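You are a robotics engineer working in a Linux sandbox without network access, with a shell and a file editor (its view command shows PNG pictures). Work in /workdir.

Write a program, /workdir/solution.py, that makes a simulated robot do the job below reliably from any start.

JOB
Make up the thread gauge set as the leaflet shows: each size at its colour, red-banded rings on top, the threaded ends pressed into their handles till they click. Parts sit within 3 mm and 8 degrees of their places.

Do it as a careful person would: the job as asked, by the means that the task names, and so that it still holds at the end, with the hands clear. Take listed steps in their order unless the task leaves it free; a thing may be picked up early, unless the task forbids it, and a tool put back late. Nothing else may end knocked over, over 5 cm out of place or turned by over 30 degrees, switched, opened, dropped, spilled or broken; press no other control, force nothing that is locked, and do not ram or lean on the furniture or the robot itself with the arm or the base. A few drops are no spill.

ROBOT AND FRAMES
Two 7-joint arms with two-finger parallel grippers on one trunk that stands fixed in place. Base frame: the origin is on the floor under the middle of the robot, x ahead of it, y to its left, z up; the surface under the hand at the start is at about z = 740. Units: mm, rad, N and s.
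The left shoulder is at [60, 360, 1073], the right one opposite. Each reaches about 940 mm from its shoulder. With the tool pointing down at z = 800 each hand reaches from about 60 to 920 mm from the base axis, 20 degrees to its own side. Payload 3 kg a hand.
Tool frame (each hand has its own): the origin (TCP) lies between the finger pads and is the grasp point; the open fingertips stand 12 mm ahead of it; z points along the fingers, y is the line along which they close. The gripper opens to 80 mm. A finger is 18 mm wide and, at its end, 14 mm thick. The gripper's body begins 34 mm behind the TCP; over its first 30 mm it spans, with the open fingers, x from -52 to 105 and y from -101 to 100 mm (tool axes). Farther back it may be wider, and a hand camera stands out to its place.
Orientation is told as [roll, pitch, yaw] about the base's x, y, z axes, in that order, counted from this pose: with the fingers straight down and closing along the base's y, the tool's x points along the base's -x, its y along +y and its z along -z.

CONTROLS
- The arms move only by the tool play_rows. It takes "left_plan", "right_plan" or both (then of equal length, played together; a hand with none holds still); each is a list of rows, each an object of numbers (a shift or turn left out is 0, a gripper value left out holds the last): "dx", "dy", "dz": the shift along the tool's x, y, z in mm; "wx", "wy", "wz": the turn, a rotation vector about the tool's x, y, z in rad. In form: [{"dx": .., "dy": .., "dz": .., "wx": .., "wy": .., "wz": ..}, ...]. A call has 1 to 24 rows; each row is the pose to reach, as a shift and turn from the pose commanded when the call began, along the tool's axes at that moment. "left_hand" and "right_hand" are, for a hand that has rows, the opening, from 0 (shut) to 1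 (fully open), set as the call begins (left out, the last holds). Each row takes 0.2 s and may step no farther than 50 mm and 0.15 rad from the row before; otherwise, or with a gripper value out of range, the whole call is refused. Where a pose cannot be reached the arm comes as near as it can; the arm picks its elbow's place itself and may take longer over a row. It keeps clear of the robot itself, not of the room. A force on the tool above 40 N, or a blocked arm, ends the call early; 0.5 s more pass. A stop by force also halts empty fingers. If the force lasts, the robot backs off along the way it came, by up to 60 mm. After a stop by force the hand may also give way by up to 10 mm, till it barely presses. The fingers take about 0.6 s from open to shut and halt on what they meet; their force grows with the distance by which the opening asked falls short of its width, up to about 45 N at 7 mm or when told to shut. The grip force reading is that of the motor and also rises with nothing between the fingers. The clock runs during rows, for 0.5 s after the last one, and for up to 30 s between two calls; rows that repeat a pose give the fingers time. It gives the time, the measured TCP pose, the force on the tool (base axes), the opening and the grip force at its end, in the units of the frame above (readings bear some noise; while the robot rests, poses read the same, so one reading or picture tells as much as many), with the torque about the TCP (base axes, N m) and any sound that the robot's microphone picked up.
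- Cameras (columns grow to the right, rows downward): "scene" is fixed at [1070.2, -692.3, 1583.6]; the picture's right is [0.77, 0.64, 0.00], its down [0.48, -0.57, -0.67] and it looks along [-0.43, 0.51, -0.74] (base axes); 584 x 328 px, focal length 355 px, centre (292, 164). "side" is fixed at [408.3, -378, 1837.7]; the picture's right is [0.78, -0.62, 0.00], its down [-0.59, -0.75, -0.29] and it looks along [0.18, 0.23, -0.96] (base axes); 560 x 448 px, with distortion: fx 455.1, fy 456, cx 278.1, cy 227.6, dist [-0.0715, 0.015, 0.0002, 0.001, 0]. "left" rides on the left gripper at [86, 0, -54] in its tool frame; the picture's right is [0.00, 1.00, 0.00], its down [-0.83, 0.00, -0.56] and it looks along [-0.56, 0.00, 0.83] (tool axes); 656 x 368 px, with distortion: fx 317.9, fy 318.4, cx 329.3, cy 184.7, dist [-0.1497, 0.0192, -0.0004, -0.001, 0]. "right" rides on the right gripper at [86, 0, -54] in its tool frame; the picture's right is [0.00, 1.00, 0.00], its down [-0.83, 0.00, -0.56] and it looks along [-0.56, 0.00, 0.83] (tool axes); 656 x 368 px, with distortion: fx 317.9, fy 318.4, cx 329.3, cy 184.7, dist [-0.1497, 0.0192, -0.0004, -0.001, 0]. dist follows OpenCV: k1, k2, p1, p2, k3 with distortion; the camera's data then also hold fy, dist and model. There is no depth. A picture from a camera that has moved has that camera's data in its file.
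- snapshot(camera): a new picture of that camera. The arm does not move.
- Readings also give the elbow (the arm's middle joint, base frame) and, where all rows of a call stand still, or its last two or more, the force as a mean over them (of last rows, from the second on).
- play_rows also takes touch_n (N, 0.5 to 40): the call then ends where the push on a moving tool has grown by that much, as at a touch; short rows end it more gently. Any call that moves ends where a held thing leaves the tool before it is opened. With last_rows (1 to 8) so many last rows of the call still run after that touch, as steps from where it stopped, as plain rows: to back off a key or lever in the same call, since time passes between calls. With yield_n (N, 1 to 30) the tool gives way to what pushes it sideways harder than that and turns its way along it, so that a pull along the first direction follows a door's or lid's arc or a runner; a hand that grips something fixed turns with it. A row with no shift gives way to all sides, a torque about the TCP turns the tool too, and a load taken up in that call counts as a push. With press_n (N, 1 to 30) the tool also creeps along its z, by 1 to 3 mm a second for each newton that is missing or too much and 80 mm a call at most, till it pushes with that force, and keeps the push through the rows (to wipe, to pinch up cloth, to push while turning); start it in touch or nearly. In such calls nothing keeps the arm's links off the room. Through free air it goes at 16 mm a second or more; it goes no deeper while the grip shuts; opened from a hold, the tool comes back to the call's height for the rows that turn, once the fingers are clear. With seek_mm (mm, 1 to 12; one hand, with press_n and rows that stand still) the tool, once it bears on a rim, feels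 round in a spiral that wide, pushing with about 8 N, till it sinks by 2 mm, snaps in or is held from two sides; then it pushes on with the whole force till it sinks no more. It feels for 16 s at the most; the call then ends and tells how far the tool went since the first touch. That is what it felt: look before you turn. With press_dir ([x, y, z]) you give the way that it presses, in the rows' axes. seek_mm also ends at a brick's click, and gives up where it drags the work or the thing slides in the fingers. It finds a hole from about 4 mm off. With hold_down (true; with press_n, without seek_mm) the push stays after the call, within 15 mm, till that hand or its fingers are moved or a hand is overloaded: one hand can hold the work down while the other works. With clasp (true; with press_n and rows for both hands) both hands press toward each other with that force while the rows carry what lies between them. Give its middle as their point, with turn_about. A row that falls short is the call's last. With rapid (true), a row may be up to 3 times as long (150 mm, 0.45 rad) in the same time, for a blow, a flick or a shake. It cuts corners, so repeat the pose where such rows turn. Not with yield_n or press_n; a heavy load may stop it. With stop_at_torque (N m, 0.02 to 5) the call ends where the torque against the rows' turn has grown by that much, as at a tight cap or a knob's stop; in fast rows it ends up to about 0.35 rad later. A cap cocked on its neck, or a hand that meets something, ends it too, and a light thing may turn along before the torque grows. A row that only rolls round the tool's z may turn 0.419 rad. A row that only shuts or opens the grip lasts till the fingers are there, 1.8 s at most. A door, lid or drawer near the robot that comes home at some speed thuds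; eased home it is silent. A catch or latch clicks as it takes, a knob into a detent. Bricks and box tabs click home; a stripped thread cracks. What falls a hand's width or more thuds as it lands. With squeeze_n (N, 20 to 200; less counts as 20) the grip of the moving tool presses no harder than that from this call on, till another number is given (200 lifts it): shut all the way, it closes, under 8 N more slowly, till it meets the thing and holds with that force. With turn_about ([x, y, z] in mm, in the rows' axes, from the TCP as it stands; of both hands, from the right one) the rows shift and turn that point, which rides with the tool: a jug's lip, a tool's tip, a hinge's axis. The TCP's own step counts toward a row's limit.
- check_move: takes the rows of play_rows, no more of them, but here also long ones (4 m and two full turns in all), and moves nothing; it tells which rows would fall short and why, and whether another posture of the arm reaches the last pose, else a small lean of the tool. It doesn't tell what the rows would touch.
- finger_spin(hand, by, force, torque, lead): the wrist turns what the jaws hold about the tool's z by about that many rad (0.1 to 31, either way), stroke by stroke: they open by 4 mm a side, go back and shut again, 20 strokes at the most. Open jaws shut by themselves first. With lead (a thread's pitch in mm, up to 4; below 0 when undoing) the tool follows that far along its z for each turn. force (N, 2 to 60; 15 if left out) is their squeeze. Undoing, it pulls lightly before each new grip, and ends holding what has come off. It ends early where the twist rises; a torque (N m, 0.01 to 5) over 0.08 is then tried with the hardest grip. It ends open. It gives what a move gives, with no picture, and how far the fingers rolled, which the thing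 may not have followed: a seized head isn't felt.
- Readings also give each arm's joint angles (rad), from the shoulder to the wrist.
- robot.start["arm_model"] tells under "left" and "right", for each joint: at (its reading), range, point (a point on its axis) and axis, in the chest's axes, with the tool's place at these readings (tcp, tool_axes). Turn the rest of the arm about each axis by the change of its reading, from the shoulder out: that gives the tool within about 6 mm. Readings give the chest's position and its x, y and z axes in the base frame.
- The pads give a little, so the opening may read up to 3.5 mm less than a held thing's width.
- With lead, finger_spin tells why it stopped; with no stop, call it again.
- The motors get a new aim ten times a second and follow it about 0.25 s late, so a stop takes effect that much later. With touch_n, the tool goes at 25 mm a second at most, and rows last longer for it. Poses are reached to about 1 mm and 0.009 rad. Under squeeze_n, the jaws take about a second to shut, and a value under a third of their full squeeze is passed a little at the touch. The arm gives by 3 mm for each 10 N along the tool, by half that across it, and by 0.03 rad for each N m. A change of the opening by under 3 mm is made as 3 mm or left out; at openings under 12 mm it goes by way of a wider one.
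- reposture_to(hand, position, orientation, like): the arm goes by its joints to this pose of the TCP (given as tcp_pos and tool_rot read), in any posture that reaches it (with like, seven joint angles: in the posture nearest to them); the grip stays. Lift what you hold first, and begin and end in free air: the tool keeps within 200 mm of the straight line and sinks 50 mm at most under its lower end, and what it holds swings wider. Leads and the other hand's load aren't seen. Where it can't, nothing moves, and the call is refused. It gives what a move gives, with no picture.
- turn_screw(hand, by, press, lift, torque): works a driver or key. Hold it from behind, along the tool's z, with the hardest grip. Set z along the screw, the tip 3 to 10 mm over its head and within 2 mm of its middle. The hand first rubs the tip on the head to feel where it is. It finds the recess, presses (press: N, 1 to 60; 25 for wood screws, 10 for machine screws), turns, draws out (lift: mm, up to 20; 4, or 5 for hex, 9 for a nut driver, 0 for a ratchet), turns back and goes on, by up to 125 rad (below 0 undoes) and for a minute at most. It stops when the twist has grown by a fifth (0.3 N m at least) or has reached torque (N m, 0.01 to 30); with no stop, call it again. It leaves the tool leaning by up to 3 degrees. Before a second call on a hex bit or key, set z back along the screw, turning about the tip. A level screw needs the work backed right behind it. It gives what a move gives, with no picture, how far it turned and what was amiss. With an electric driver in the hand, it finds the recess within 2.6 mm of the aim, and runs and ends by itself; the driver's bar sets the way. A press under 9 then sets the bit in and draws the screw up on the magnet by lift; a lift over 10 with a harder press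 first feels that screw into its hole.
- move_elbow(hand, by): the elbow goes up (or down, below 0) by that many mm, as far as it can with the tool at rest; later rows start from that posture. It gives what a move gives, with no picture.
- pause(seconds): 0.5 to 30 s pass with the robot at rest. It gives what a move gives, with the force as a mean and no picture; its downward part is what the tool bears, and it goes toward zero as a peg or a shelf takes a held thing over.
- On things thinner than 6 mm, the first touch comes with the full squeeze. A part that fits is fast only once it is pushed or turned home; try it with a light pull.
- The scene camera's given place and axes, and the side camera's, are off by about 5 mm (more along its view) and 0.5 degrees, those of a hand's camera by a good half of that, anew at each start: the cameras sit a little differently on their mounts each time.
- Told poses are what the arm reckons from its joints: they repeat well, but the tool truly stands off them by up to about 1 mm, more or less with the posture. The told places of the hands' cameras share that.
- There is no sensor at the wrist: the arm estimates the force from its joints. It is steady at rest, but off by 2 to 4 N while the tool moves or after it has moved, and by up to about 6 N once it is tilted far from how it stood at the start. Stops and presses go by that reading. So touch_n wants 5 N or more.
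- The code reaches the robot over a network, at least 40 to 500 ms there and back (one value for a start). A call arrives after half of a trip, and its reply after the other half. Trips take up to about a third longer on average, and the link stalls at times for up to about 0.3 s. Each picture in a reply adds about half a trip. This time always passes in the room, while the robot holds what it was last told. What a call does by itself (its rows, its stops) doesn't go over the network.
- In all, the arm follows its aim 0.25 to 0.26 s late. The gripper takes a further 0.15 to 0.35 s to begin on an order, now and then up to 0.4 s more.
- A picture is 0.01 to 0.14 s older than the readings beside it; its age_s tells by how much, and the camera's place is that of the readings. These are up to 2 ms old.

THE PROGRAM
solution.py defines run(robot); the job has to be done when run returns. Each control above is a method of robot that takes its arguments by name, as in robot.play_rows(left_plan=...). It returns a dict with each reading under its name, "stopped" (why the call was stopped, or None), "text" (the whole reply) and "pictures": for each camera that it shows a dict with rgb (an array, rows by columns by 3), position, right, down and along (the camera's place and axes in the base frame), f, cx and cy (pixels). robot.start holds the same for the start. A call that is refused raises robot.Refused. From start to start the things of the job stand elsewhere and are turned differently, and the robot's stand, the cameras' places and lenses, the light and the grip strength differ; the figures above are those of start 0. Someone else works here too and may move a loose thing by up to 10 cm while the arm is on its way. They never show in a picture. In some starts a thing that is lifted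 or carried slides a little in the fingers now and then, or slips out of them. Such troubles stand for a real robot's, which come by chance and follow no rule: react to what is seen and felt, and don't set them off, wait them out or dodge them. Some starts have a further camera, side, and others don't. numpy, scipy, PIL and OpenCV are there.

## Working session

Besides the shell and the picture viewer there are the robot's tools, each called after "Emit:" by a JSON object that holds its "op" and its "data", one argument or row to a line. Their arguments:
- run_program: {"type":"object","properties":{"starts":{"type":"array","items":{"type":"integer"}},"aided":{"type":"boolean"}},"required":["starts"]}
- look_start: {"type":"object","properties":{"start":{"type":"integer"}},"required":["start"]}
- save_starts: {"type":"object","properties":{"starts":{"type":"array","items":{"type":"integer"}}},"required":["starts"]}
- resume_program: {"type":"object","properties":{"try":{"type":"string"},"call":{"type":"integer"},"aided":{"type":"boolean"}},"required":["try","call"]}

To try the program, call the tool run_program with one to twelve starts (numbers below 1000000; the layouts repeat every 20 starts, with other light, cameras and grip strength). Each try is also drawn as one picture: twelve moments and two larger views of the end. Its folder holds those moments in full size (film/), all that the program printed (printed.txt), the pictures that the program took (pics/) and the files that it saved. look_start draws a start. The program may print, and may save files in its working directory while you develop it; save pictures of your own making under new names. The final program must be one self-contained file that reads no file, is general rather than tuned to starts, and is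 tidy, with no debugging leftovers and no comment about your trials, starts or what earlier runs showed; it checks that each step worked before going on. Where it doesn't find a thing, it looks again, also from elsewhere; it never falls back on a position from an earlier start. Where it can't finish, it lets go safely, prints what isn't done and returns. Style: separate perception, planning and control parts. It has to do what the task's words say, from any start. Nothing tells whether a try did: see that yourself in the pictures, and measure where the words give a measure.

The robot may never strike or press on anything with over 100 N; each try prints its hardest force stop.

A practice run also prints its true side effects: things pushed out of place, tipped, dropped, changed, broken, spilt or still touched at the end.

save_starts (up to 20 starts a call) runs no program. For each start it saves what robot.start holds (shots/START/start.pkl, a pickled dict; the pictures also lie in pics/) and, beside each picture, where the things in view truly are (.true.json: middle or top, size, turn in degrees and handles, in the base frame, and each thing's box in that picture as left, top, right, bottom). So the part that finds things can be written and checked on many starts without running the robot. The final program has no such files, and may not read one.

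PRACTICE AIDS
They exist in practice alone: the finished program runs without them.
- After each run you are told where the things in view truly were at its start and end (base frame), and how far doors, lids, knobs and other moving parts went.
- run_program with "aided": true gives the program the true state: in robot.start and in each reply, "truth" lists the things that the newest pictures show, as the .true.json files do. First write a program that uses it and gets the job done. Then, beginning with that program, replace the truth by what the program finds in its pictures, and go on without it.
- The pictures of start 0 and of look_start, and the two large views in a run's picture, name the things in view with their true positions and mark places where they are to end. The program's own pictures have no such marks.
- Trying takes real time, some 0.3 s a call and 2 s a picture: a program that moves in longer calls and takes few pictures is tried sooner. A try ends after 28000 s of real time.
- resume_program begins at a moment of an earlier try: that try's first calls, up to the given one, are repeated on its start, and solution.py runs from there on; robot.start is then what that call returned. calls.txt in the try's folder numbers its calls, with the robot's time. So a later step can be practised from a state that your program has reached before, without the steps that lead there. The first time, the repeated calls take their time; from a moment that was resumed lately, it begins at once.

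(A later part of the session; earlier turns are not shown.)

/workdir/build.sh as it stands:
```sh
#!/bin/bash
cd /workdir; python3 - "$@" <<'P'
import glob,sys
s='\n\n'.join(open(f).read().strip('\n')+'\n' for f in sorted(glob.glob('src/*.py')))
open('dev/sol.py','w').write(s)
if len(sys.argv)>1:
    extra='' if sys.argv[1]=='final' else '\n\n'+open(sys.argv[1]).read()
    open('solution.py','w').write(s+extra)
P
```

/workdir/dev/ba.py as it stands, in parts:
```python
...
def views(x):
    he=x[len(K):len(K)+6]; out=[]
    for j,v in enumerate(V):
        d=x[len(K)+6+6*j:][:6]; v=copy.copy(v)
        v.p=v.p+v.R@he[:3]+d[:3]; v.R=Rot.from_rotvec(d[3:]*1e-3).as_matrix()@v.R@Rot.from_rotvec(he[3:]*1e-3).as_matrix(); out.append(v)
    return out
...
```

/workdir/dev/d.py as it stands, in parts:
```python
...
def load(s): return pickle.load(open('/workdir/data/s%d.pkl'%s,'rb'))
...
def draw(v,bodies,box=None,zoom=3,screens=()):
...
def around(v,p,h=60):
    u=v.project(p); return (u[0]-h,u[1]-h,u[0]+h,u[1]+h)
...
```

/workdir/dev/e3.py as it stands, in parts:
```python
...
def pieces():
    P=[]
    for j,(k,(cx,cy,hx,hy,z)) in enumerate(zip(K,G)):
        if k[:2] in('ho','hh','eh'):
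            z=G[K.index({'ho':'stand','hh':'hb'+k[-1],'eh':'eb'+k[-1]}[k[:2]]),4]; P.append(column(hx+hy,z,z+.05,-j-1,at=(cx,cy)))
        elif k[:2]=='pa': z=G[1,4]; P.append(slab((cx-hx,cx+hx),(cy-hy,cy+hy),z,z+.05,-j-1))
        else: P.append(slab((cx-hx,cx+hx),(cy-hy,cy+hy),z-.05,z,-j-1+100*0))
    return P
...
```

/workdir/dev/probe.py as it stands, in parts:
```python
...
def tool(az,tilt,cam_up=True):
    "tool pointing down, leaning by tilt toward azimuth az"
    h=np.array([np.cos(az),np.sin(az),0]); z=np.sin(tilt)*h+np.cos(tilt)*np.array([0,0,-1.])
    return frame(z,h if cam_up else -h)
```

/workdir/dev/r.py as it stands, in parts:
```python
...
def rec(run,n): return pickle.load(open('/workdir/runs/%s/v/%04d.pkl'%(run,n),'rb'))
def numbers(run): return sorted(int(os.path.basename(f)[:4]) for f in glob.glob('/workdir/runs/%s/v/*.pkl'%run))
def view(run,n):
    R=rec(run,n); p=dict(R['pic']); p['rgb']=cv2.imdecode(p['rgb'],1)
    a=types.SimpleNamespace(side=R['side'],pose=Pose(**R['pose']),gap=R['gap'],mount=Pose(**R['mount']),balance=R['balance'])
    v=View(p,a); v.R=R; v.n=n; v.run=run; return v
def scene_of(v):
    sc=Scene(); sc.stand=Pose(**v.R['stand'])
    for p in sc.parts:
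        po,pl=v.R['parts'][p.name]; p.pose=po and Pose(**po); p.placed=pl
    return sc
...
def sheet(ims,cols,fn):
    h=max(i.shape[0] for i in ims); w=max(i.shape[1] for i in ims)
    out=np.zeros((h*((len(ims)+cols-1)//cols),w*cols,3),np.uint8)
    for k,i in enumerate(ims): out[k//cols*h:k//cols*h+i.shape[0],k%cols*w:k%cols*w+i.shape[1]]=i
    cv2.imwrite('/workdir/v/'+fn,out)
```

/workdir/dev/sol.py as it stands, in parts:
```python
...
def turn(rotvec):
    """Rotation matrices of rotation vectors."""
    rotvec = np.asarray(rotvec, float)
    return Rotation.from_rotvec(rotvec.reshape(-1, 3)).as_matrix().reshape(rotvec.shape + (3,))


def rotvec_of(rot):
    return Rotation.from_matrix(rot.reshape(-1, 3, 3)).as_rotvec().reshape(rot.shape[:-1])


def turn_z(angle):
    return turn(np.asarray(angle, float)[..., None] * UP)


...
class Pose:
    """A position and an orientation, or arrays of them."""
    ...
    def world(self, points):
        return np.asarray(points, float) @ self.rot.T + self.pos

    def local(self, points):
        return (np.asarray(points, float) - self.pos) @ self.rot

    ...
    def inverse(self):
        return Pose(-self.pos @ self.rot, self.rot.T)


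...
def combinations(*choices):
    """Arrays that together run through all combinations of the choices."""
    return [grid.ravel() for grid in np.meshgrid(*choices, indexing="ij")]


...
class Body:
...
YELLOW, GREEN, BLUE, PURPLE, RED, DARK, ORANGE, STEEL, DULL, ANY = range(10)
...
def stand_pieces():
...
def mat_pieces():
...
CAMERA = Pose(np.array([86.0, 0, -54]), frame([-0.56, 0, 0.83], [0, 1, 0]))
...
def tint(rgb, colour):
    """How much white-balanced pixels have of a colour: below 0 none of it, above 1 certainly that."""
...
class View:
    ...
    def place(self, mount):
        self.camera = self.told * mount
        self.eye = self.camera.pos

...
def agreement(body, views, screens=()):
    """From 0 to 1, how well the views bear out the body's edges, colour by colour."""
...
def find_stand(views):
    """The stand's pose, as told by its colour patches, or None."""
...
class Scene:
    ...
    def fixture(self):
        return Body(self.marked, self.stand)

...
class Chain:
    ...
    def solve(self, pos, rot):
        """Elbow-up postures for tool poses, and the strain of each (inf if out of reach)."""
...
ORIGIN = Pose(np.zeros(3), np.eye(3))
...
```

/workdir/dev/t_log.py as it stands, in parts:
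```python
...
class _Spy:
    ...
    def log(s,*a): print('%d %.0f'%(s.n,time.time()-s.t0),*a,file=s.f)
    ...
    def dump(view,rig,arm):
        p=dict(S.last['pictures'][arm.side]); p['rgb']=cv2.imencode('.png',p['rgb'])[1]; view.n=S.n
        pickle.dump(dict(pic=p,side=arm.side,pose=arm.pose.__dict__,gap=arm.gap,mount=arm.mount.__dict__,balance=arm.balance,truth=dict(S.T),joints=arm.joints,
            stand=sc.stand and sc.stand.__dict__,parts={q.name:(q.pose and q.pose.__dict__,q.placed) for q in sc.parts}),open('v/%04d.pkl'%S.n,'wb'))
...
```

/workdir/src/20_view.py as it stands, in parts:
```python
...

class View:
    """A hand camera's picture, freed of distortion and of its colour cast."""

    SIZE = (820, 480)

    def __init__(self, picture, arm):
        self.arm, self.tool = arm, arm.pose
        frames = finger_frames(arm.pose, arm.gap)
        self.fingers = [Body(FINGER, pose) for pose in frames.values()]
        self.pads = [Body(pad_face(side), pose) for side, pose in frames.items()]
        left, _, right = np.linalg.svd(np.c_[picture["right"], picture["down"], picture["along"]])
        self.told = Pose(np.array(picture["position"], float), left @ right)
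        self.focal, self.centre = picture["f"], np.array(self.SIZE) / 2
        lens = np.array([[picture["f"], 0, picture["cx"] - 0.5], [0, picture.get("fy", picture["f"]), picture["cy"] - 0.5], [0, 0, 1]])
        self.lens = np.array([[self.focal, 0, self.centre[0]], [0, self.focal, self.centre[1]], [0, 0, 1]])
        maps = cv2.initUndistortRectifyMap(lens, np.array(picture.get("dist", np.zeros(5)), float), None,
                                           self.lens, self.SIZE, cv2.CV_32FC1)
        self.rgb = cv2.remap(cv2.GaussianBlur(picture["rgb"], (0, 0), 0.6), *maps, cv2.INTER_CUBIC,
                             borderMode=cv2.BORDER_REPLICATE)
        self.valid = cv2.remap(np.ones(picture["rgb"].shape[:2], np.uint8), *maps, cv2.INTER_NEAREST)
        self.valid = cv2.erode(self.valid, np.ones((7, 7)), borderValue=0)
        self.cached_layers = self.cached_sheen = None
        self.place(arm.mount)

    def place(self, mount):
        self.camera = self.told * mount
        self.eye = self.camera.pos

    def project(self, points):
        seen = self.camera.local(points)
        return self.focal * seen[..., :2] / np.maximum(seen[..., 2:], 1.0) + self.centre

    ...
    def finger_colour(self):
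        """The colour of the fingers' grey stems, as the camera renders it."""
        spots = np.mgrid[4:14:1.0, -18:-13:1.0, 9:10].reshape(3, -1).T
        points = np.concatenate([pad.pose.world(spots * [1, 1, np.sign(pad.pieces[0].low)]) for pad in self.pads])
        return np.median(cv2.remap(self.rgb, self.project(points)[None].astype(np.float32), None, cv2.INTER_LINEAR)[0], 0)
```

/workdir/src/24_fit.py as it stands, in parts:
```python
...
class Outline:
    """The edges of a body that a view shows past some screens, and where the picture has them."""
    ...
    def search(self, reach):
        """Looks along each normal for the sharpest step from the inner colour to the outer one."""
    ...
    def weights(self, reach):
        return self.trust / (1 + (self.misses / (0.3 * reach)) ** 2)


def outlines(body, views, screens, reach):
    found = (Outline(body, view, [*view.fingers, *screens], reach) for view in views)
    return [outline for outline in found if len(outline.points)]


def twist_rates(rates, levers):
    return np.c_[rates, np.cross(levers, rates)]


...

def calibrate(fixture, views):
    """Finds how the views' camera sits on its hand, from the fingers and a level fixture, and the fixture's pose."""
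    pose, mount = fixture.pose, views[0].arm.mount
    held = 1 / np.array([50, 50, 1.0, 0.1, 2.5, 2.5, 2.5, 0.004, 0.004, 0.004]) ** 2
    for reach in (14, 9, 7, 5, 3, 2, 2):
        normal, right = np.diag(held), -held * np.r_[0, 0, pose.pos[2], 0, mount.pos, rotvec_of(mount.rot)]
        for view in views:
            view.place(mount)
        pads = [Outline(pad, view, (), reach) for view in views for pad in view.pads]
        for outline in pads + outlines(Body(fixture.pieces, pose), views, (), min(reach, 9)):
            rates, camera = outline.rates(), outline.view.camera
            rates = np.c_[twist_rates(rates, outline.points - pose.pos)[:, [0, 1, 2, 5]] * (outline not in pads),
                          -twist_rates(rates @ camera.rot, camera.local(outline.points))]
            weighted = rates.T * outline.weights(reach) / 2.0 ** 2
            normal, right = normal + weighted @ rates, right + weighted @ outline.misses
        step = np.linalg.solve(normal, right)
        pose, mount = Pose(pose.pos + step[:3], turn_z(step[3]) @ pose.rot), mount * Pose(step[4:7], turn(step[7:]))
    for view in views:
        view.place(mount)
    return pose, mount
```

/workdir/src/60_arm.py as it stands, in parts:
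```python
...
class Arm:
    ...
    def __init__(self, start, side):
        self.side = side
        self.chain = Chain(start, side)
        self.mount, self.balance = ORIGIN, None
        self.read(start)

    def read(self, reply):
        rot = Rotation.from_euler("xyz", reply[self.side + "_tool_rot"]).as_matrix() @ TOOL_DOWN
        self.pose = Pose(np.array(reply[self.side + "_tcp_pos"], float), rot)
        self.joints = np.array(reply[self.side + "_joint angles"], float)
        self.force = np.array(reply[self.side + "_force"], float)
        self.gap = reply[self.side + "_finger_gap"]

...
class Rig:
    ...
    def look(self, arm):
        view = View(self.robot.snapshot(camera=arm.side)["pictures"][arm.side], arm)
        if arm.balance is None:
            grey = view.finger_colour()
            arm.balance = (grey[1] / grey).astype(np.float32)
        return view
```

```bash
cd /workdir
cat > dev/ctx.sh <<'E'
#!/bin/bash
# usage: ctx.sh run pattern before after [max]
grep -v "check:" /workdir/runs/$1/log.txt | sed 's/stopped in row \([0-9]*\) ([a-z]* hand): the force on the tool changed.*/TOUCH/; s/; the commanded.*//' | grep -m${5:-1} -B${3:-6} -A${4:-0} -E "$2" | cut -c1-170
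E
chmod +x dev/ctx.sh
dev/ctx.sh 016_start8 "sit right" 4 3 3; echo; dev/ctx.sh 016_start13 "SURVEY" 0 14; echo;  dev/ctx.sh 016_start9 "N at|over 40|force on the tool" 4 2 2; grep -h "get above" -B4 runs/016_start[67]/log.txt | cut -c1-250
```

```text
56 229   picked gap 44.1 q [ 0.4  0.6  0.1  2.1 -0.5  0.5 -1.4]
58 236   sight_in shift [0. 0. 0.] rot [0. 0. 0.] err [ 0.2 -0.4  1.9] t0/2 goal [542.2 -82.6 793.8] stand [ 560.  -132.7    0.5] q [ 0.6  0.7  0.2  1.8 -0.5  0.8 -1.2]
60 245     play l {'touch_n': 8.0} [542.5 -83.3 795.3] F [ 2.2 -2.8  0.5] g 44.1   
65 260   seated M16 go ring False 0.21 [ 0.3 -0.8  1.5] err [0.3 0.5 2. ] t0/0 yaw -90.0
65 260   SETBACK it doesn't sit right
65 260 == M20 go ring clock 119.7
68 269   review True 0.98 err [-0.2 -0.1 -0.1] t1/0
70 273   plan right seat c0.9 b0 o8.5 w52.3 h5 az180
--
174 559   picked gap 43.7 q [ 1.1  0.4 -0.6  2.7 -0.6 -0.1  1.1]
176 566   sight_in shift [-2.8 -1.6  1.4] rot [-0.1 -0.3 -0. ] err [-0.2 -1.8 -0.1] t0/3 goal [540.1 -84.6 811.9] stand [ 560.8 -136.1   -0. ] q [ 0.5  0.7  0.2  1.6 -0. 
179 572     play l {'touch_n': 8.0} [539.4 -84.2 812.5] F [-0.3 -0.2 -0.9] g 43.7   
183 582   seated M16 no-go ring False 0.90 [-3.4 -1.1  1.9] err [-3.7 -3.3  1.9] t2/0 yaw -91.0
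183 582   SETBACK it doesn't sit right
183 582 == M12 no-go ring clock 306.6
185 587   review False 0.97 err [-3.6 -3.4  1.8] t1/0
187 592   review True 0.98 err [-3.5 -3.1  1.8] t1/0
--
612 1945     play r {'touch_n': 8.0} [ 599.5 -159.9  842.7] F [ 0.7 -1.3  0.4] g 25.0 TOUCH
613 1957     play r {'press_n': 9} [ 599.7 -159.8  842.7] F [-1.  -2.   6.6] g 25.0   
614 1997     play r {'press_n': 10, 'seek_mm': 6} [ 602.4 -157.4  828.2] F [ 0.3 -2.5  0.6] g 25.0 stopped in row 5 (right hand): it sank and bears again, or is held from
618 2007   seated M20 handle False 0.19 [ 4.6  4.1 -1.3] err [ 0.3 -1.  -0. ] t3/0 yaw -90.0
618 2007   SETBACK it doesn't sit right
618 2007 == M24 handle clock 1126.1
620 2010   review True 0.93 err [ 0.3 -0.4 -1.3] t0/0
622 2013   plan right seat c0.9 b0 o8.5 w29.0 h28 az-180

21 102 SURVEY [609.5 -85.3   0.1] [('M12 go ring', 0.0, 'None'), ('M20 end', np.float64(0.45), 'err [-255.5 -155.   -12. ] t90/90'), ('M24 end', np.float64(0.63), 'err [ 
51 202 SURVEY [609.8 -85.3   0.1] [('M12 go ring', 0.0, 'None')]
51 202 == M12 go ring clock 74.8
72 287 SURVEY [609.5 -85.4   0.2] [('M12 go ring', 0.0, 'None'), ('M20 end', np.float64(0.46), 'err [-255.4 -151.5  -12. ] t90/90'), ('M24 end', np.float64(0.64), 'err [ 
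102 383 SURVEY [609.7 -85.3   0.1] [('M12 go ring', 0.0, 'None')]
102 383   SETBACK it wasn't found
102 383 == M16 go ring clock 177.4
105 413   review True 0.99 err [-0.1 -0.5 -0.3] t0/0
106 415   plan left seat c0.7 b0 o8.5 w44.0 h6 az-135
108 419   review True 0.91 err [ 0.  -0.7  0.7] t1/0
108 419   approach True 0.93 err [-0.  -0.5  0.5] t1/0
110 422     play l {'touch_n': 8.0} [600.9 128.4 766.2] F [-1.2  0.2 -0.3] g 61.2   
112 431   picked gap 44.5 q [ 0.6  0.6 -0.2  2.1  0.2  0.5  1.1]
114 436   sight_in shift [-0.4  0.   0.5] rot [-0.2 -0.3  0. ] err [0.6 0.  0.4] t0/1 goal [592.6 -35.5 792.5] stand [610.7 -85.2   0.3] q [ 0.8  0.7 -0.2  1.8  0.2  0.7 
117 442     play l {'touch_n': 8.0} [592.4 -35.6 792.9] F [-0.5  0.7 -2.3] g 44.5   

99 370   review True 0.99 err [-0.4 -0.1 -0.2] t0/0
100 373   plan right seat c1.4 b0 o5.5 w57.3 h7 az-0
103 383   review True 0.96 err [ 2.4  1.3 -0.5] t0/0
103 383   approach True 0.86 err [ 1.1  0.1 -2.4] t2/0
105 390     play r {'touch_n': 8.0} [ 367.  -392.4  765. ] F [ 0.  -1.8 -0.9] g 68.0 stopped in row 4 (right hand): the force on the tool passed its limit at 49 N (the re
106 395     play r {'touch_n': 11.0} [ 366.9 -392.5  764.7] F [2.1 1.4 7. ] g 68.0   
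107 400   SETBACK the fingers met something on the way down
--
349 1237   sight_in shift [0. 0. 0.] rot [0. 0. 0.] err [0.7 0.8 0.6] t0/0 goal [508.  -29.4 857.2] stand [460.  -85.3   0.5] q [ 0.4  0.6  0.1  1.8  1.   1.4 -2.4]
352 1269     play l {'touch_n': 8.0} [509.1 -29.7 858.7] F [-1.4  1.6  2.4] g 14.2 TOUCH
358 1292     play l {'touch_n': 8.0} [503.8 -35.4 882.4] F [0.1 0.2 0.9] g 0.0 TOUCH
359 1307     play l {'press_n': 20} [504.7 -36.8 880.1] F [-2.4  2.8 20.2] g 0.0   
360 1317     play l {'press_n': 30} [504.1 -36.5 876.4] F [-0.9  1.5  1. ] g 0.0 stopped in row 3 (left hand): the force on the tool passed its limit at 40 N (the reading
361 1320   pressed True 'snap'
363 1324   seated M16 end True 0.95 [ 0.6 -0.2 -0.4] err [ 0.1 -0.3  0.1] t1/0 yaw 62.0
276 786   plan left seat c3.4 b68 o8.5 w20.0 h9 az45
277 793     play l {} [ 190.5 -272.8  830.3] F [-0.5  0.5  1.5] g 37.5   left hand out of reach, approached as far as the arm can: row 22 (row 22: the arm would meet the robot's body; short by 40.0 mm and 0.07 rad)
278 794     play l {} [ 190.6 -274.1  830.1] F [-0.1 -0.3  1.5] g 37.5   left hand out of reach, approached as far as the arm can: row 4 (row 4: the arm would meet the robot's body; short by 41.0 mm and 0.07 rad)
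279 796     play l {} [ 190.7 -274.   830.1] F [ 0.1 -0.2  1.7] g 37.5   left hand out of reach, approached as far as the arm can: row 4 (row 4: the arm would meet the robot's body; short by 42.0 mm and 0.07 rad)
279 796   SETBACK the arm didn't get above it
--
433 1386   plan left ASIDE c8.5 b180 o8.5 w45.0 h0 az-120
435 1392     play l {} [ 146.7 -232.4  869.4] F [-1.3  0.5  0. ] g 61.8   left hand out of reach, approached as far as the arm can: row 8 (row 8: the arm would meet the other arm; short by 22.0 mm and 0.105 rad)
436 1394     play l {} [ 147.2 -232.3  869.9] F [-1.3  0.6  0.1] g 61.8   left hand out of reach, approached as far as the arm can: row 4 (row 4: the arm would meet the other arm; short by 28.0 mm and 0.122 rad)
437 1395     play l {} [ 147.2 -232.3  869.8] F [-1.3  0.6  0.1] g 61.8   left hand out of reach, approached as far as the arm can: row 4 (row 4: the arm would meet the other arm; short by 28.0 mm and 0.122 rad)
437 1395   SETBACK the arm didn't get above it
```

```bash
cd /workdir && grep -h "seated M.. handle" runs/016_start{8,10,13}/log.txt runs/015_start{1,5}/log.txt | awk '{print $4,$6,$7,$NF}' | tr '\n' ';'; echo; grep -A3 "== M1. handle" runs/016_start13/log.txt | grep plan; cat > dev/e21.py <<'E'
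from r import *
ims=[]
for run,ns in (('016_start8',(65,183)),('016_start13',(5,9))):
  N=numbers(run)
  for n in ns:
    n=min(N,key=lambda k:abs(k-n)); v=view(run,n); print(run,n,v.R['side'],v.arm.balance,v.arm.mount.pos,np.degrees(rotvec_of(v.arm.mount.rot)))
    sc=scene_of(v)
    ims.append(draw(v,[sc.fixture()] ,(60,30,760,440),0.9))
sheet(ims,2,'a.png')
E
cd dev && python3 e21.py
```

```text
M12 True 0.66 -71.0;M20 False 0.19 -90.0;M24 True 0.66 -89.0;M16 True 0.50 -30.0;M24 True 0.86 -89.0;M16 True 0.75 -30.0;M16 True 0.56 -23.0;M16 False 0.18 -15.0;M12 True 0.73 -90.0;M16 True 0.49 -90.0;M20 True 0.78 -90.0;M24 True 0.66 -90.0;M12 True 0.98 -90.0;M24 False 0.82 -90.0;M20 True 0.79 -90.0;M20 True 0.77 -85.0;M16 True 0.39 -90.0;M20 True 0.80 -75.0;M12 True 0.69 -115.0;M20 True 0.71 -90.0;M24 True 0.70 150.0;M16 True 0.36 -60.0;M20 False 0.24 -90.0;M16 True 0.63 -60.0;M24 True 0.87 150.0;M24 True 0.64 151.0;M12 True 0.72 -89.0;M16 True 0.54 -150.0;M20 True 0.65 90.0;M24 True 0.87 151.0;M16 True 0.93 -150.0;M16 True 0.92 -144.0;M20 True 0.87 90.0;M16 True 0.82 -133.0;M12 True 0.90 -89.0;M24 True 0.65 89.0;M12 True 0.71 -90.0;M16 True 0.46 30.0;M20 True 0.77 43.0;M24 True 0.43 89.0;M20 True 0.77 43.0;M16 True 0.80 30.0;
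520 1675   plan left seat c0.9 b0 o8.5 w17.0 h28 az0
543 1767   plan left seat c0.9 b0 o8.5 w21.0 h28 az120
016_start8 65 left [0.95 1.   1.07] [-1.02  2.18 -2.7 ] [-0.03 -0.01  0.18]
016_start8 183 left [0.95 1.   1.07] [-1.02  2.18 -2.7 ] [-0.03 -0.01  0.18]
016_start13 5 left [1.03 1.   1.01] [0. 0. 0.] [0. 0. 0.]
016_start13 9 right [0.98 1.   1.05] [0. 0. 0.] [0. 0. 0.]
```

View /workdir/v/a.png

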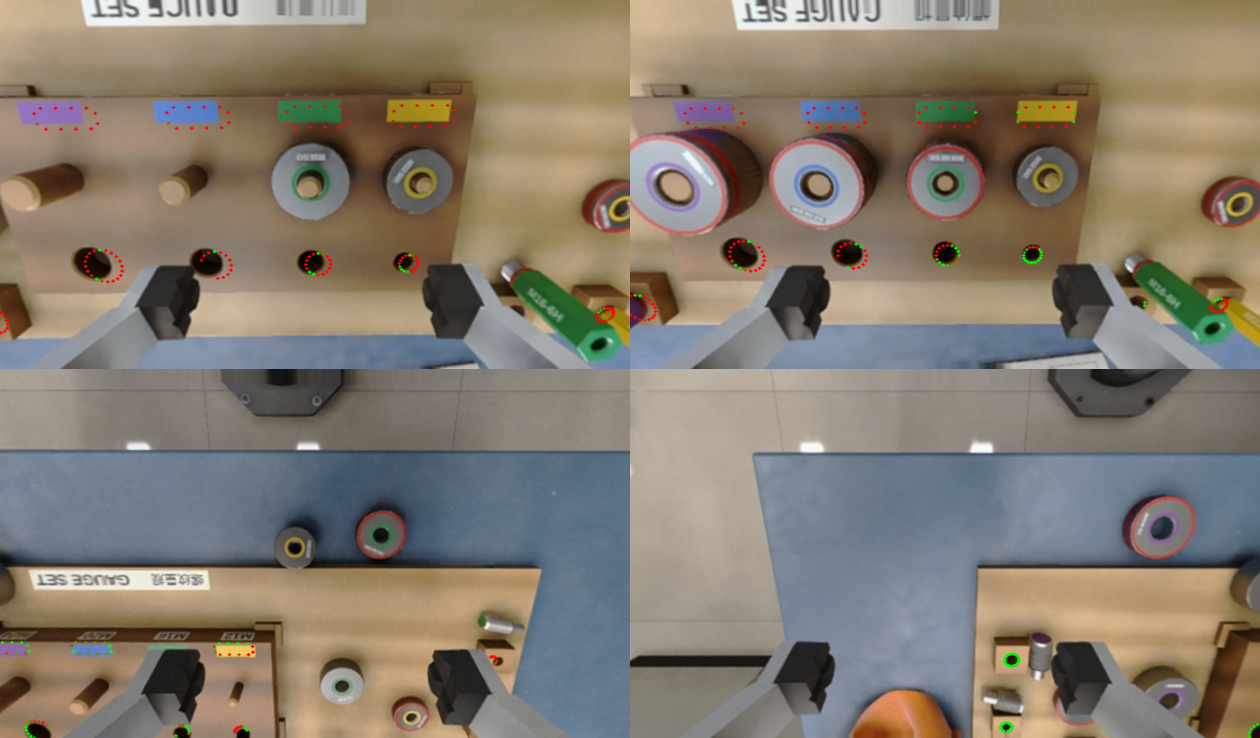

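```bash
cd /workdir && cat > dev/e21.py <<'E'
from r import *
run='016_start8'
N=numbers(run); print(N[:30])
V=[view(run,n) for n in N[:24]]
sc=scene_of(V[16])
for v in V:
    p=v.R['pic']
    print(v.n,v.R['side'],'f',p['f'],p.get('fy'),p['cx'],p['cy'],np.round(p['dist'],3),p.get('age_s'),'told in tool',v.tool.local(v.told.pos),'agree %.2f'%agreement(sc.fixture(),[v]))
E
cd dev && python3 e21.py | cut -c1-200
```

```text
[2, 3, 5, 6, 8, 9, 11, 12, 14, 15, 17, 18, 20, 21, 24, 27, 33, 43, 45, 49, 52, 58, 65, 68, 72, 78, 85, 87, 90, 96]
2 left f 317.9 318.4 329.3 184.7 [-0.15  0.02 -0.   -0.    0.  ] 0.093 told in tool [ 87.64   0.52 -53.78] agree 0.28
3 right f 317.9 318.4 329.3 184.7 [-0.15  0.02 -0.   -0.    0.  ] 0.098 told in tool [ 85.38  -0.2  -54.26] agree 0.61
5 left f 317.9 318.4 329.3 184.7 [-0.15  0.02 -0.   -0.    0.  ] 0.113 told in tool [ 87.19  -0.29 -53.98] agree 0.16
6 right f 317.9 318.4 329.3 184.7 [-0.15  0.02 -0.   -0.    0.  ] 0.108 told in tool [ 85.37   0.67 -54.26] agree 0.31
8 left f 317.9 318.4 329.3 184.7 [-0.15  0.02 -0.   -0.    0.  ] 0.098 told in tool [ 87.17  -0.57 -53.84] agree 0.15
9 right f 317.9 318.4 329.3 184.7 [-0.15  0.02 -0.   -0.    0.  ] 0.093 told in tool [ 84.62   0.31 -54.36] agree 0.32
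11 left f 317.9 318.4 329.3 184.7 [-0.15  0.02 -0.   -0.    0.  ] 0.087 told in tool [ 86.93  -0.23 -54.16] agree 0.15
12 right f 317.9 318.4 329.3 184.7 [-0.15  0.02 -0.   -0.    0.  ] 0.115 told in tool [ 85.83  -0.29 -54.47] agree 0.21
14 left f 317.9 318.4 329.3 184.7 [-0.15  0.02 -0.   -0.    0.  ] 0.102 told in tool [ 87.27  -0.58 -53.18] agree 0.11
15 right f 317.9 318.4 329.3 184.7 [-0.15  0.02 -0.   -0.    0.  ] 0.106 told in tool [ 85.67  -0.14 -53.93] agree 0.08
17 left f 317.9 318.4 329.3 184.7 [-0.15  0.02 -0.   -0.    0.  ] 0.107 told in tool [ 86.98   0.42 -53.8 ] agree 0.15
18 right f 317.9 318.4 329.3 184.7 [-0.15  0.02 -0.   -0.    0.  ] 0.112 told in tool [ 85.01  -0.38 -54.3 ] agree 0.23
20 left f 317.9 318.4 329.3 184.7 [-0.15  0.02 -0.   -0.    0.  ] 0.089 told in tool [ 87.18  -0.09 -53.42] agree 0.10
21 right f 317.9 318.4 329.3 184.7 [-0.15  0.02 -0.   -0.    0.  ] 0.1 told in tool [ 84.37  -0.08 -54.6 ] agree 0.38
24 left f 317.9 318.4 329.3 184.7 [-0.15  0.02 -0.   -0.    0.  ] 0.086 told in tool [ 87.14  -0.34 -53.64] agree 0.48
27 left f 317.9 318.4 329.3 184.7 [-0.15  0.02 -0.   -0.    0.  ] 0.108 told in tool [ 86.92  -0.25 -53.9 ] agree 0.00
33 left f 317.9 318.4 329.3 184.7 [-0.15  0.02 -0.   -0.    0.  ] 0.114 told in tool [ 87.5    0.12 -53.25] agree 0.12
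43 left f 317.9 318.4 329.3 184.7 [-0.15  0.02 -0.   -0.    0.  ] 0.084 told in tool [ 87.34   0.17 -53.27] agree 0.11
45 left f 317.9 318.4 329.3 184.7 [-0.15  0.02 -0.   -0.    0.  ] 0.106 told in tool [ 87.34  -0.24 -53.27] agree 0.14
49 left f 317.9 318.4 329.3 184.7 [-0.15  0.02 -0.   -0.    0.  ] 0.115 told in tool [ 85.09  -0.69 -53.8 ] agree 0.43
52 left f 317.9 318.4 329.3 184.7 [-0.15  0.02 -0.   -0.    0.  ] 0.114 told in tool [ 85.33  -0.78 -53.95] agree 0.41
58 left f 317.9 318.4 329.3 184.7 [-0.15  0.02 -0.   -0.    0.  ] 0.113 told in tool [ 85.48  -0.65 -53.38] agree 0.27
65 left f 317.9 318.4 329.3 184.7 [-0.15  0.02 -0.   -0.    0.  ] 0.088 told in tool [ 86.97  -0.13 -53.94] agree 0.12
68 right f 317.9 318.4 329.3 184.7 [-0.15  0.02 -0.   -0.    0.  ] 0.088 told in tool [ 84.92  -0.2  -54.62] agree 0.94
```

```bash
cd /workdir && cat > dev/e21.py <<'E'
from r import *
run='016_start8'
ims=[]
for n in (24,68):
  v=view(run,n); print(v.arm.mount.pos,np.degrees(rotvec_of(v.arm.mount.rot)))
  for m in (v.arm.mount,ORIGIN):
    v.place(m); f=v.fingers; v.fingers=[]
    ims+= [draw(v,v.pads,around(v,p.pose.pos,45),3.3) for p in v.pads]; v.fingers=f
sheet(ims,4,'a.png')
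import glob
for d in sorted(glob.glob('/workdir/runs/01[456]*')):
    run=d.split('/')[-1]; N=numbers(run); M={}
    for n in N[14:60]:
        R=rec(run,n); M[R['side']]=R['mount']
    print(run,*[(k[0],M[k]['pos'].round(1),np.degrees(rotvec_of(M[k]['rot'])).round(2)) for k in sorted(M)])
E
cd dev && python3 e21.py | sed 's/array//g' | cut -c1-200
```

```text
[-1.02  2.18 -2.7 ] [-0.03 -0.01  0.18]
[ 0.92 -0.28 -4.43] [-0.09  0.03 -0.13]
014_start11 ('l', ([ 2.4, -0.3,  1.7]), ([-0.06, -0.22, -0.16])) ('r', ([0.8, 1. , 1.2]), ([0.01, 0.13, 0.04]))
015_start0 ('l', ([ 1.7, -1.5,  3.9]), ([-0.05,  0.12,  0.07])) ('r', ([ 0.1,  1.2, -0. ]), ([ 0.21,  0.09, -0.23]))
015_start1 ('l', ([ 1.8, -0.2, -5.7]), ([-0.22,  0.18,  0.16])) ('r', ([-0.2,  2. , -1.2]), ([-0.03, -0.01,  0.01]))
015_start2 ('l', ([-0.3, -1. , -2.4]), ([ 0.04, -0.16,  0.03])) ('r', ([-0.9, -0.1,  0.9]), ([-0.33, -0.21,  0.03]))
015_start3 ('l', ([-0.5,  0.2, -1. ]), ([-0.16, -0.18, -0.29])) ('r', ([-0.1, -3.1,  1.6]), ([ 0.13, -0.23,  0.06]))
015_start4 ('l', ([ 2.2,  1.9, -3.7]), ([ 0.22, -0.03, -0.04])) ('r', ([ 1.2,  2.2, -2.8]), ([ 0.06, -0.11, -0.08]))
015_start5 ('l', ([-0.2,  1.6, -2.5]), ([-0.05, -0.5 , -0.05])) ('r', ([1.6, 1.1, 2.6]), ([ 0.06, -0.03,  0.06]))
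016_start10 ('l', ([-0.3,  2.7,  1. ]), ([-0.01, -0.11, -0.13])) ('r', ([-1.6,  1. ,  2. ]), ([-0.09,  0.01,  0.29]))
016_start12 ('l', ([-0.4,  2. , -1.9]), ([0.  , 0.04, 0.21])) ('r', ([ 0.5, -1.6,  4.5]), ([-0.1 ,  0.04,  0.2 ]))
016_start13 ('l', ([-1.4, -1.1,  2.1]), ([ 0.22, -0.  , -0.09])) ('r', ([ 1.8,  0.3, -0.4]), ([ 0.15,  0.09, -0.12]))
016_start6 ('l', ([-0.1, -1.3, -0.6]), ([ 0.01, -0.26, -0.08])) ('r', ([ 0.9, -1.7, -0.8]), ([0.01, 0.06, 0.05]))
016_start7 ('l', ([ 1. , -2.9, -0.5]), ([ 0.27,  0.22, -0.09])) ('r', ([ 1.7, -1.2, -7.9]), ([-0.13, -0.15,  0.1 ]))
016_start8 ('l', ([-1. ,  2.2, -2.7]), ([-0.03, -0.01,  0.18])) ('r', ([ 0.9, -0.3, -4.4]), ([-0.09,  0.03, -0.13]))
016_start9 ('l', ([-0. , -0.8,  0.1]), ([ 0.07,  0.12, -0.22])) ('r', ([0.6, 1.5, 5.1]), ([-0.04,  0.03,  0.05]))
```

View /workdir/v/a.png

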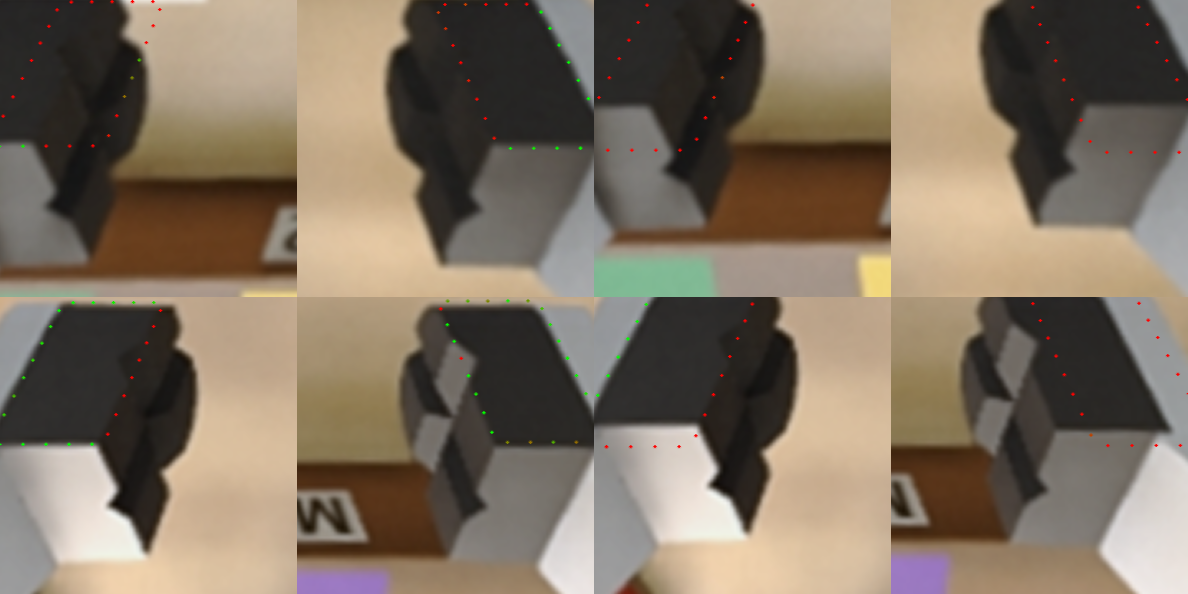

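```bash
cd /workdir && cat > dev/e21.py <<'E'
from r import *
for run in ('016_start8','015_start4','016_start9'):
  for side in ('left','right'):
    A=[];B=[];W=[];Q=[]
    for n in numbers(run):
        R=rec(run,n)
        if R['side']!=side: continue
        t=Pose(**R['pose']); p=R['pic']
        A.append(np.c_[t.rot,np.eye(3)]); B.append(np.array(p['position'])-t.pos); Q.append(R['joints'])
        l,_,r=np.linalg.svd(np.c_[p['right'],p['down'],p['along']]); W.append(np.degrees(rotvec_of(CAMERA.rot.T@t.rot.T@l@r)))
    A=np.concatenate(A);B=np.concatenate(B); x=np.linalg.lstsq(A,B,rcond=None)[0]; x0=np.linalg.lstsq(A[:,:3],B,rcond=None)[0]
    print(run,side,len(W),'fixed',x0,'rms %.2f'%(A[:,:3]@x0-B).std(),'| +world',x,'rms %.2f'%(A@x-B).std(),'rot',np.mean(W,0),np.std(W,0))
E
cd dev && python3 e21.py; python3 -c "
import pickle;R=pickle.load(open('/workdir/runs/016_start8/v/0065.pkl','rb'));print(R['truth']['M12 end'],R['truth']['M20 handle']);print({k:v for k,v in R['pic'].items() if k!='rgb'})"
```

```text
016_start8 left 356 fixed [ 87.01  -0.2  -53.62] rms 0.35 | +world [ 86.2   -0.   -54.23  -1.06  -0.19  -0.3 ] rms 0.25 rot [-0.2  -0.04  0.1 ] [0.05 0.05 0.05]
016_start8 right 312 fixed [ 85.1   -0.04 -54.49] rms 0.33 | +world [ 86.26   0.15 -54.44   1.14  -0.19  -0.37] rms 0.29 rot [-0.2  -0.04  0.1 ] [0.06 0.05 0.05]
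015_start4 left 58 fixed [ 85.5    0.39 -54.09] rms 0.34 | +world [ 86.18  -0.04 -53.92   0.84   0.51   0.04] rms 0.18 rot [-0.22  0.05  0.04] [0.05 0.04 0.04]
015_start4 right 52 fixed [ 87.    -0.21 -53.87] rms 0.38 | +world [ 86.31  -0.04 -54.18  -0.94  -0.33  -0.14] rms 0.20 rot [-0.24  0.05  0.03] [0.05 0.05 0.05]
016_start9 left 39 fixed [ 86.68  -0.44 -53.57] rms 0.56 | +world [ 86.23  -0.05 -54.18  -1.25  -0.32  -0.35] rms 0.22 rot [-0.22  0.04 -0.12] [0.05 0.06 0.05]
016_start9 right 45 fixed [ 85.1    0.09 -54.37] rms 0.51 | +world [ 86.2   -0.04 -53.99   1.42   0.13   0.04] rms 0.23 rot [-0.22  0.05 -0.13] [0.05 0.05 0.06]
{'name': 'twelve millimetre go end', 'centre': [583.0, 231.0, 758.0], 'size': [12.0, 12.0, 39.0], 'yaw': 1.0, 'tilt': 90, 'foot_top_z': [751.0, 765.0]} {'name': 'blue plug gauge handle', 'centre': [655.0, -410.0, 791.0], 'size': [25.0, 29.0, 75.0], 'yaw': -90.0, 'tilt': 0, 'foot_top_z': [754.0, 829.0]}
{'position': array([492.2, -83.8, 950.7]), 'right': array([0.0042, 1.    , 0.0048]), 'down': array([ 0.9559, -0.0053,  0.2936]), 'along': array([ 0.2936,  0.0033, -0.9559]), 'f': 317.9, 'cx': 329.3, 'cy': 184.7, 'fy': 318.4, 'dist': array([-0.1497,  0.0192, -0.0004, -0.001 ,  0.    ]), 'model': 'radial', 'age_s': 0.088}
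```

```bash
cd /workdir && python3 - <<'P'
p='src/20_view.py'; s=open(p).read()
s=s.replace('''        left, _, right = np.linalg.svd(np.c_[picture["right"], picture["down"], picture["along"]])
        self.told = Pose(np.array(picture["position"], float), left @ right)
''','')
s=s.replace("self.camera = self.told * mount","self.camera = self.tool * mount")
s=s.replace('''class View:''','''def told_camera(picture):
    left, _, right = np.linalg.svd(np.c_[picture["right"], picture["down"], picture["along"]])
    return Pose(np.array(picture["position"], float), left @ right)


class View:''')
open(p,'w').write(s)
p='src/60_arm.py'; s=open(p).read()
s=s.replace('''        self.mount, self.balance = ORIGIN, None
        self.read(start)
''','''        self.read(start)
        self.mount, self.balance = None, None
''')
s=s.replace('''        view = View(self.robot.snapshot(camera=arm.side)["pictures"][arm.side], arm)
''','''        picture = self.robot.snapshot(camera=arm.side)["pictures"][arm.side]
        arm.mount = arm.mount or arm.pose.inverse() * told_camera(picture)
        view = View(picture, arm)
''')
open(p,'w').write(s)
p='src/24_fit.py'; s=open(p).read()
i=s.index('def calibrate(')
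s=s[:i]+'''def pad_shift(views):
    """The shift of the views' camera, along its own axes, at which the fingers' black pads stand out best."""
    view = views[0]
    dark = np.mean([np.clip(tint(one.rgb, DARK), 0, 1) for one in views], 0, np.float32)
    shifts = np.transpose(combinations(np.arange(-7, 7.1, 0.7), np.arange(-7, 7.1, 0.7), np.arange(-14, 14.1, 1.4)))
    contrast = 0
    for pad in view.pads:
        rim, along = pad.pieces[0].rim(1.5)
        for side in (-1, 1):
            spots = np.c_[rim + side * 0.8 * along[:, ::-1] * [-1, 1], np.full(len(rim), pad.pieces[0].high)]
            pixels = view.project(pad.pose.world(spots) - (shifts @ view.camera.rot.T)[:, None]).astype(np.float32)
            contrast = contrast + side * cv2.remap(dark, pixels, None, cv2.INTER_LINEAR).sum(1)
    return shifts[contrast.argmax()]


def calibrate(fixture, views):
    """Finds how the views' camera sits on its hand, from the fingers and a level fixture, and the fixture's pose."""
    pose, told = fixture.pose, views[0].arm.mount
    mount = Pose(told.world(pad_shift(views)), told.rot)
    held = 1 / np.array([50, 50, 1.0, 0.1, 4, 4, 4, 0.005, 0.005, 0.005]) ** 2
    for reach in (9, 7, 5, 3, 2, 2):
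        strayed = told.inverse() * mount
        normal, right = np.diag(held), -held * np.r_[0, 0, pose.pos[2], 0, strayed.pos, rotvec_of(strayed.rot)]
        for view in views:
            view.place(mount)
        pads = [Outline(pad, view, (), min(reach, 4)) for view in views for pad in view.pads]
        for outline in pads + outlines(Body(fixture.pieces, pose), views, (), reach):
            rates, camera = outline.rates(), outline.view.camera
            rates = np.c_[twist_rates(rates, outline.points - pose.pos)[:, [0, 1, 2, 5]] * (outline not in pads),
                          -twist_rates(rates @ camera.rot, camera.local(outline.points))]
            weighted = rates.T * outline.weights(reach) / 2.0 ** 2
            normal, right = normal + weighted @ rates, right + weighted @ outline.misses
        step = np.linalg.solve(normal, right)
        pose, mount = Pose(pose.pos + step[:3], turn_z(step[3]) @ pose.rot), mount * Pose(step[4:7], turn(step[7:]))
    for view in views:
        view.place(mount)
    return pose, mount
'''
open(p,'w').write(s)
P
./build.sh
cat >> dev/r.py <<'E'
RUNS=sorted(os.path.basename(d) for d in glob.glob('/workdir/runs/0*') if int(os.path.basename(d)[:3])>=14 and os.path.exists(d+'/v'))
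def true_stand(R0,run):
    import re
    m=re.search(r'SURVEY \[ *([-\d.]+) +([-\d.]+)',open('/workdir/runs/%s/log.txt'%run).read())
    return np.array([round((float(m[1])-10)/50)*50+10,round((float(m[2])-15)/50)*50+15,0.])
try: MOUNTS=pickle.load(open('/workdir/v/mounts2.pkl','rb'))
except Exception: MOUNTS={}
_view=view
def view(run,n):
    v=_view(run,n)
    if run in MOUNTS:
        m=MOUNTS[run][v.R['side']]; v.arm.mount=Pose(m[0],m[1]); v.arm.balance=m[2]; v.place(v.arm.mount)
    return v
E
cat > dev/e22.py <<'E'
# recalibrate logged runs
from r import *
import r
out={}
for run in RUNS:
    if int(run[:3])>16: continue
    N=numbers(run); V=[r._view(run,n) for n in N[:14]]; arms={}
    for v in V:
        a=arms.setdefault(v.R['side'],v.arm)
        if a is v.arm: a.mount=v.tool.inverse()*told_camera(v.R['pic']); a.told=a.mount
        v.arm=a; v.place(a.mount)
    st=find_stand(V[:2]); ts=true_stand(0,run); out[run]={}; line=run
    for s,a in arms.items():
        own=[v for v in V if v.arm is a]
        g=np.array([v.finger_colour() for v in own]); a.balance=np.median(g[:,1:2]/g,0).astype(np.float32)
        ps=pad_shift(own[1:]); fx=Body(stand_pieces()+mat_pieces(),st)
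        st,a.mount=calibrate(fx,own[1:]); d=a.told.inverse()*a.mount; fx.pose=st
        g=np.array([v.finger_colour() for v in own]); a.balance=np.median(g[:,1:2]/g,0).astype(np.float32)
        out[run][s]=(a.mount.pos,a.mount.rot,a.balance)
        line+=' | %s %s %s st %s ag %.2f'%(ps.round(1),d.pos.round(1),np.degrees(rotvec_of(d.rot)).round(1),(st.pos-ts).round(1),agreement(fx,own[1:]))
    print(line)
pickle.dump(out,open('/workdir/v/mounts2.pkl','wb'))
E
cd dev && python3 e22.py
```

```text
014_start11 | [2.1 0.  2.8] [ 2.5 -0.   2. ] [-0.1 -0.2 -0.1] st [-0.6 -0.2 -0.2] ag 0.91 | [0.7 1.4 1.4] [0.7 1.3 1.2] [-0.   0.1 -0. ] st [ 0.1 -0.4 -0.4] ag 0.84
015_start0 | [ 1.4 -1.4  4.2] [ 1.6 -1.6  4. ] [-0.1  0.1  0.1] st [ 0.2 -0.4  0. ] ag 0.94 | [0.7 0.7 0. ] [0.3 1.1 0. ] [ 0.2  0.  -0.2] st [ 0.6 -0.2 -0.1] ag 0.96
015_start1 | [ 2.1  0.7 -5.6] [ 2.1  0.2 -5.4] [-0.2  0.2  0.2] st [-0.6 -1.   0.2] ag 0.94 | [ 0.   2.1 -1.4] [-0.2  2.2 -0.7] [-0.1 -0.  -0. ] st [ 0.7 -0.5  0.1] ag 0.96
015_start2 | [-0.7 -1.4 -2.8] [-0.2 -1.3 -2.4] [ 0.  -0.2 -0. ] st [ 0.4 -0.4 -0.1] ag 0.93 | [-0.7  0.7  0. ] [-0.5 -0.1  0.8] [-0.5 -0.3 -0. ] st [-1.1 -0.2 -0.5] ag 0.95
015_start3 | [0.  0.7 0. ] [ 0.1  0.4 -0.8] [-0.1 -0.1 -0.3] st [-1.5 -0.9 -0.4] ag 0.92 | [-0.7 -3.5  1.4] [-0.3 -3.   1.7] [-0.  -0.3  0.1] st [ 0.3 -0.2 -0.1] ag 0.89
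015_start4 | [ 4.2  0.7 -7. ] [ 4.2  1.4 -7. ] [ 0.3 -0.  -0.1] st [ 0.6  0.3 -0.3] ag 0.93 | [ 1.4  2.8 -2.8] [ 1.2  2.8 -2.5] [ 0.1 -0.2 -0.1] st [ 0.4 -0.2 -0.1] ag 0.98
015_start5 | [-2.8  2.8  1.4] [-1.6  2.9  0.8] [-0.  -0.6 -0.1] st [-0.1 -0.2 -0.2] ag 0.91 | [1.4 0.  2.8] [1.3 0.4 3.2] [-0.  -0.1 -0. ] st [-0.  -0.5 -0.1] ag 0.97
016_start10 | [-0.7  2.8  1.4] [-0.5  2.8  1.1] [-0.1 -0.1 -0.2] st [1.1 0.  0.1] ag 0.92 | [-2.1  0.7  1.4] [-1.7  0.6  2.3] [-0.2  0.   0.3] st [-0.3 -0.1 -0.2] ag 0.75
016_start12 | [-0.7  2.1 -1.4] [-0.7  1.6 -2.2] [-0.3  0.1  0.4] st [ 0.1 -0.7  0.3] ag 0.94 | [ 0.7 -1.4  4.2] [ 0.6 -1.7  4.6] [-0.2  0.1  0.1] st [-0.1 -0.3 -0.3] ag 0.86
016_start13 | [-0.7 -2.1  2.8] [-1.  -2.   3.2] [ 0.   0.  -0.1] st [-0.  -0.6  0.1] ag 0.87 | [2.1 0.  0. ] [ 2.1  0.8 -0.1] [ 0.2  0.1 -0.1] st [ 0.2 -0.   0.3] ag 0.91
016_start6 | [-1.4 -1.4  0. ] [-0.7 -1.4 -0.1] [-0.1 -0.3 -0. ] st [-1.1 -0.7  0.1] ag 0.94 | [ 0.7 -2.1  0. ] [ 0.2 -1.9 -0.3] [0.  0.2 0. ] st [ 0.2 -0.4 -0.1] ag 0.83
016_start7 | [ 1.4 -3.5 -1.4] [ 1.4 -3.  -0.7] [ 0.2  0.2 -0.1] st [0.7 0.  0.4] ag 0.95 | [ 1.4 -0.7 -8.4] [ 1.8 -0.4 -7.6] [-0.  -0.2  0.1] st [-0.1 -0.3 -0. ] ag 0.93
016_start8 | [1.4 4.9 2.8] [1.6 4.8 3. ] [-0.  -0.2  0.1] st [-0.9 -0.2 -0.2] ag 0.92 | [ 1.4  0.  -4.2] [ 1.1  0.1 -4.1] [-0.   0.1 -0.2] st [-0.7 -0.1 -0.3] ag 0.85
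016_start9 | [ 0.7 -0.7  1.4] [ 0.  -1.1  0.8] [-0.1  0.1 -0.3] st [-0.  -0.4 -0. ] ag 0.93 | [1.4 1.4 5.6] [1.2 1.4 5.5] [-0.  -0.  -0.1] st [-0.8 -0.  -0.1] ag 0.98
```

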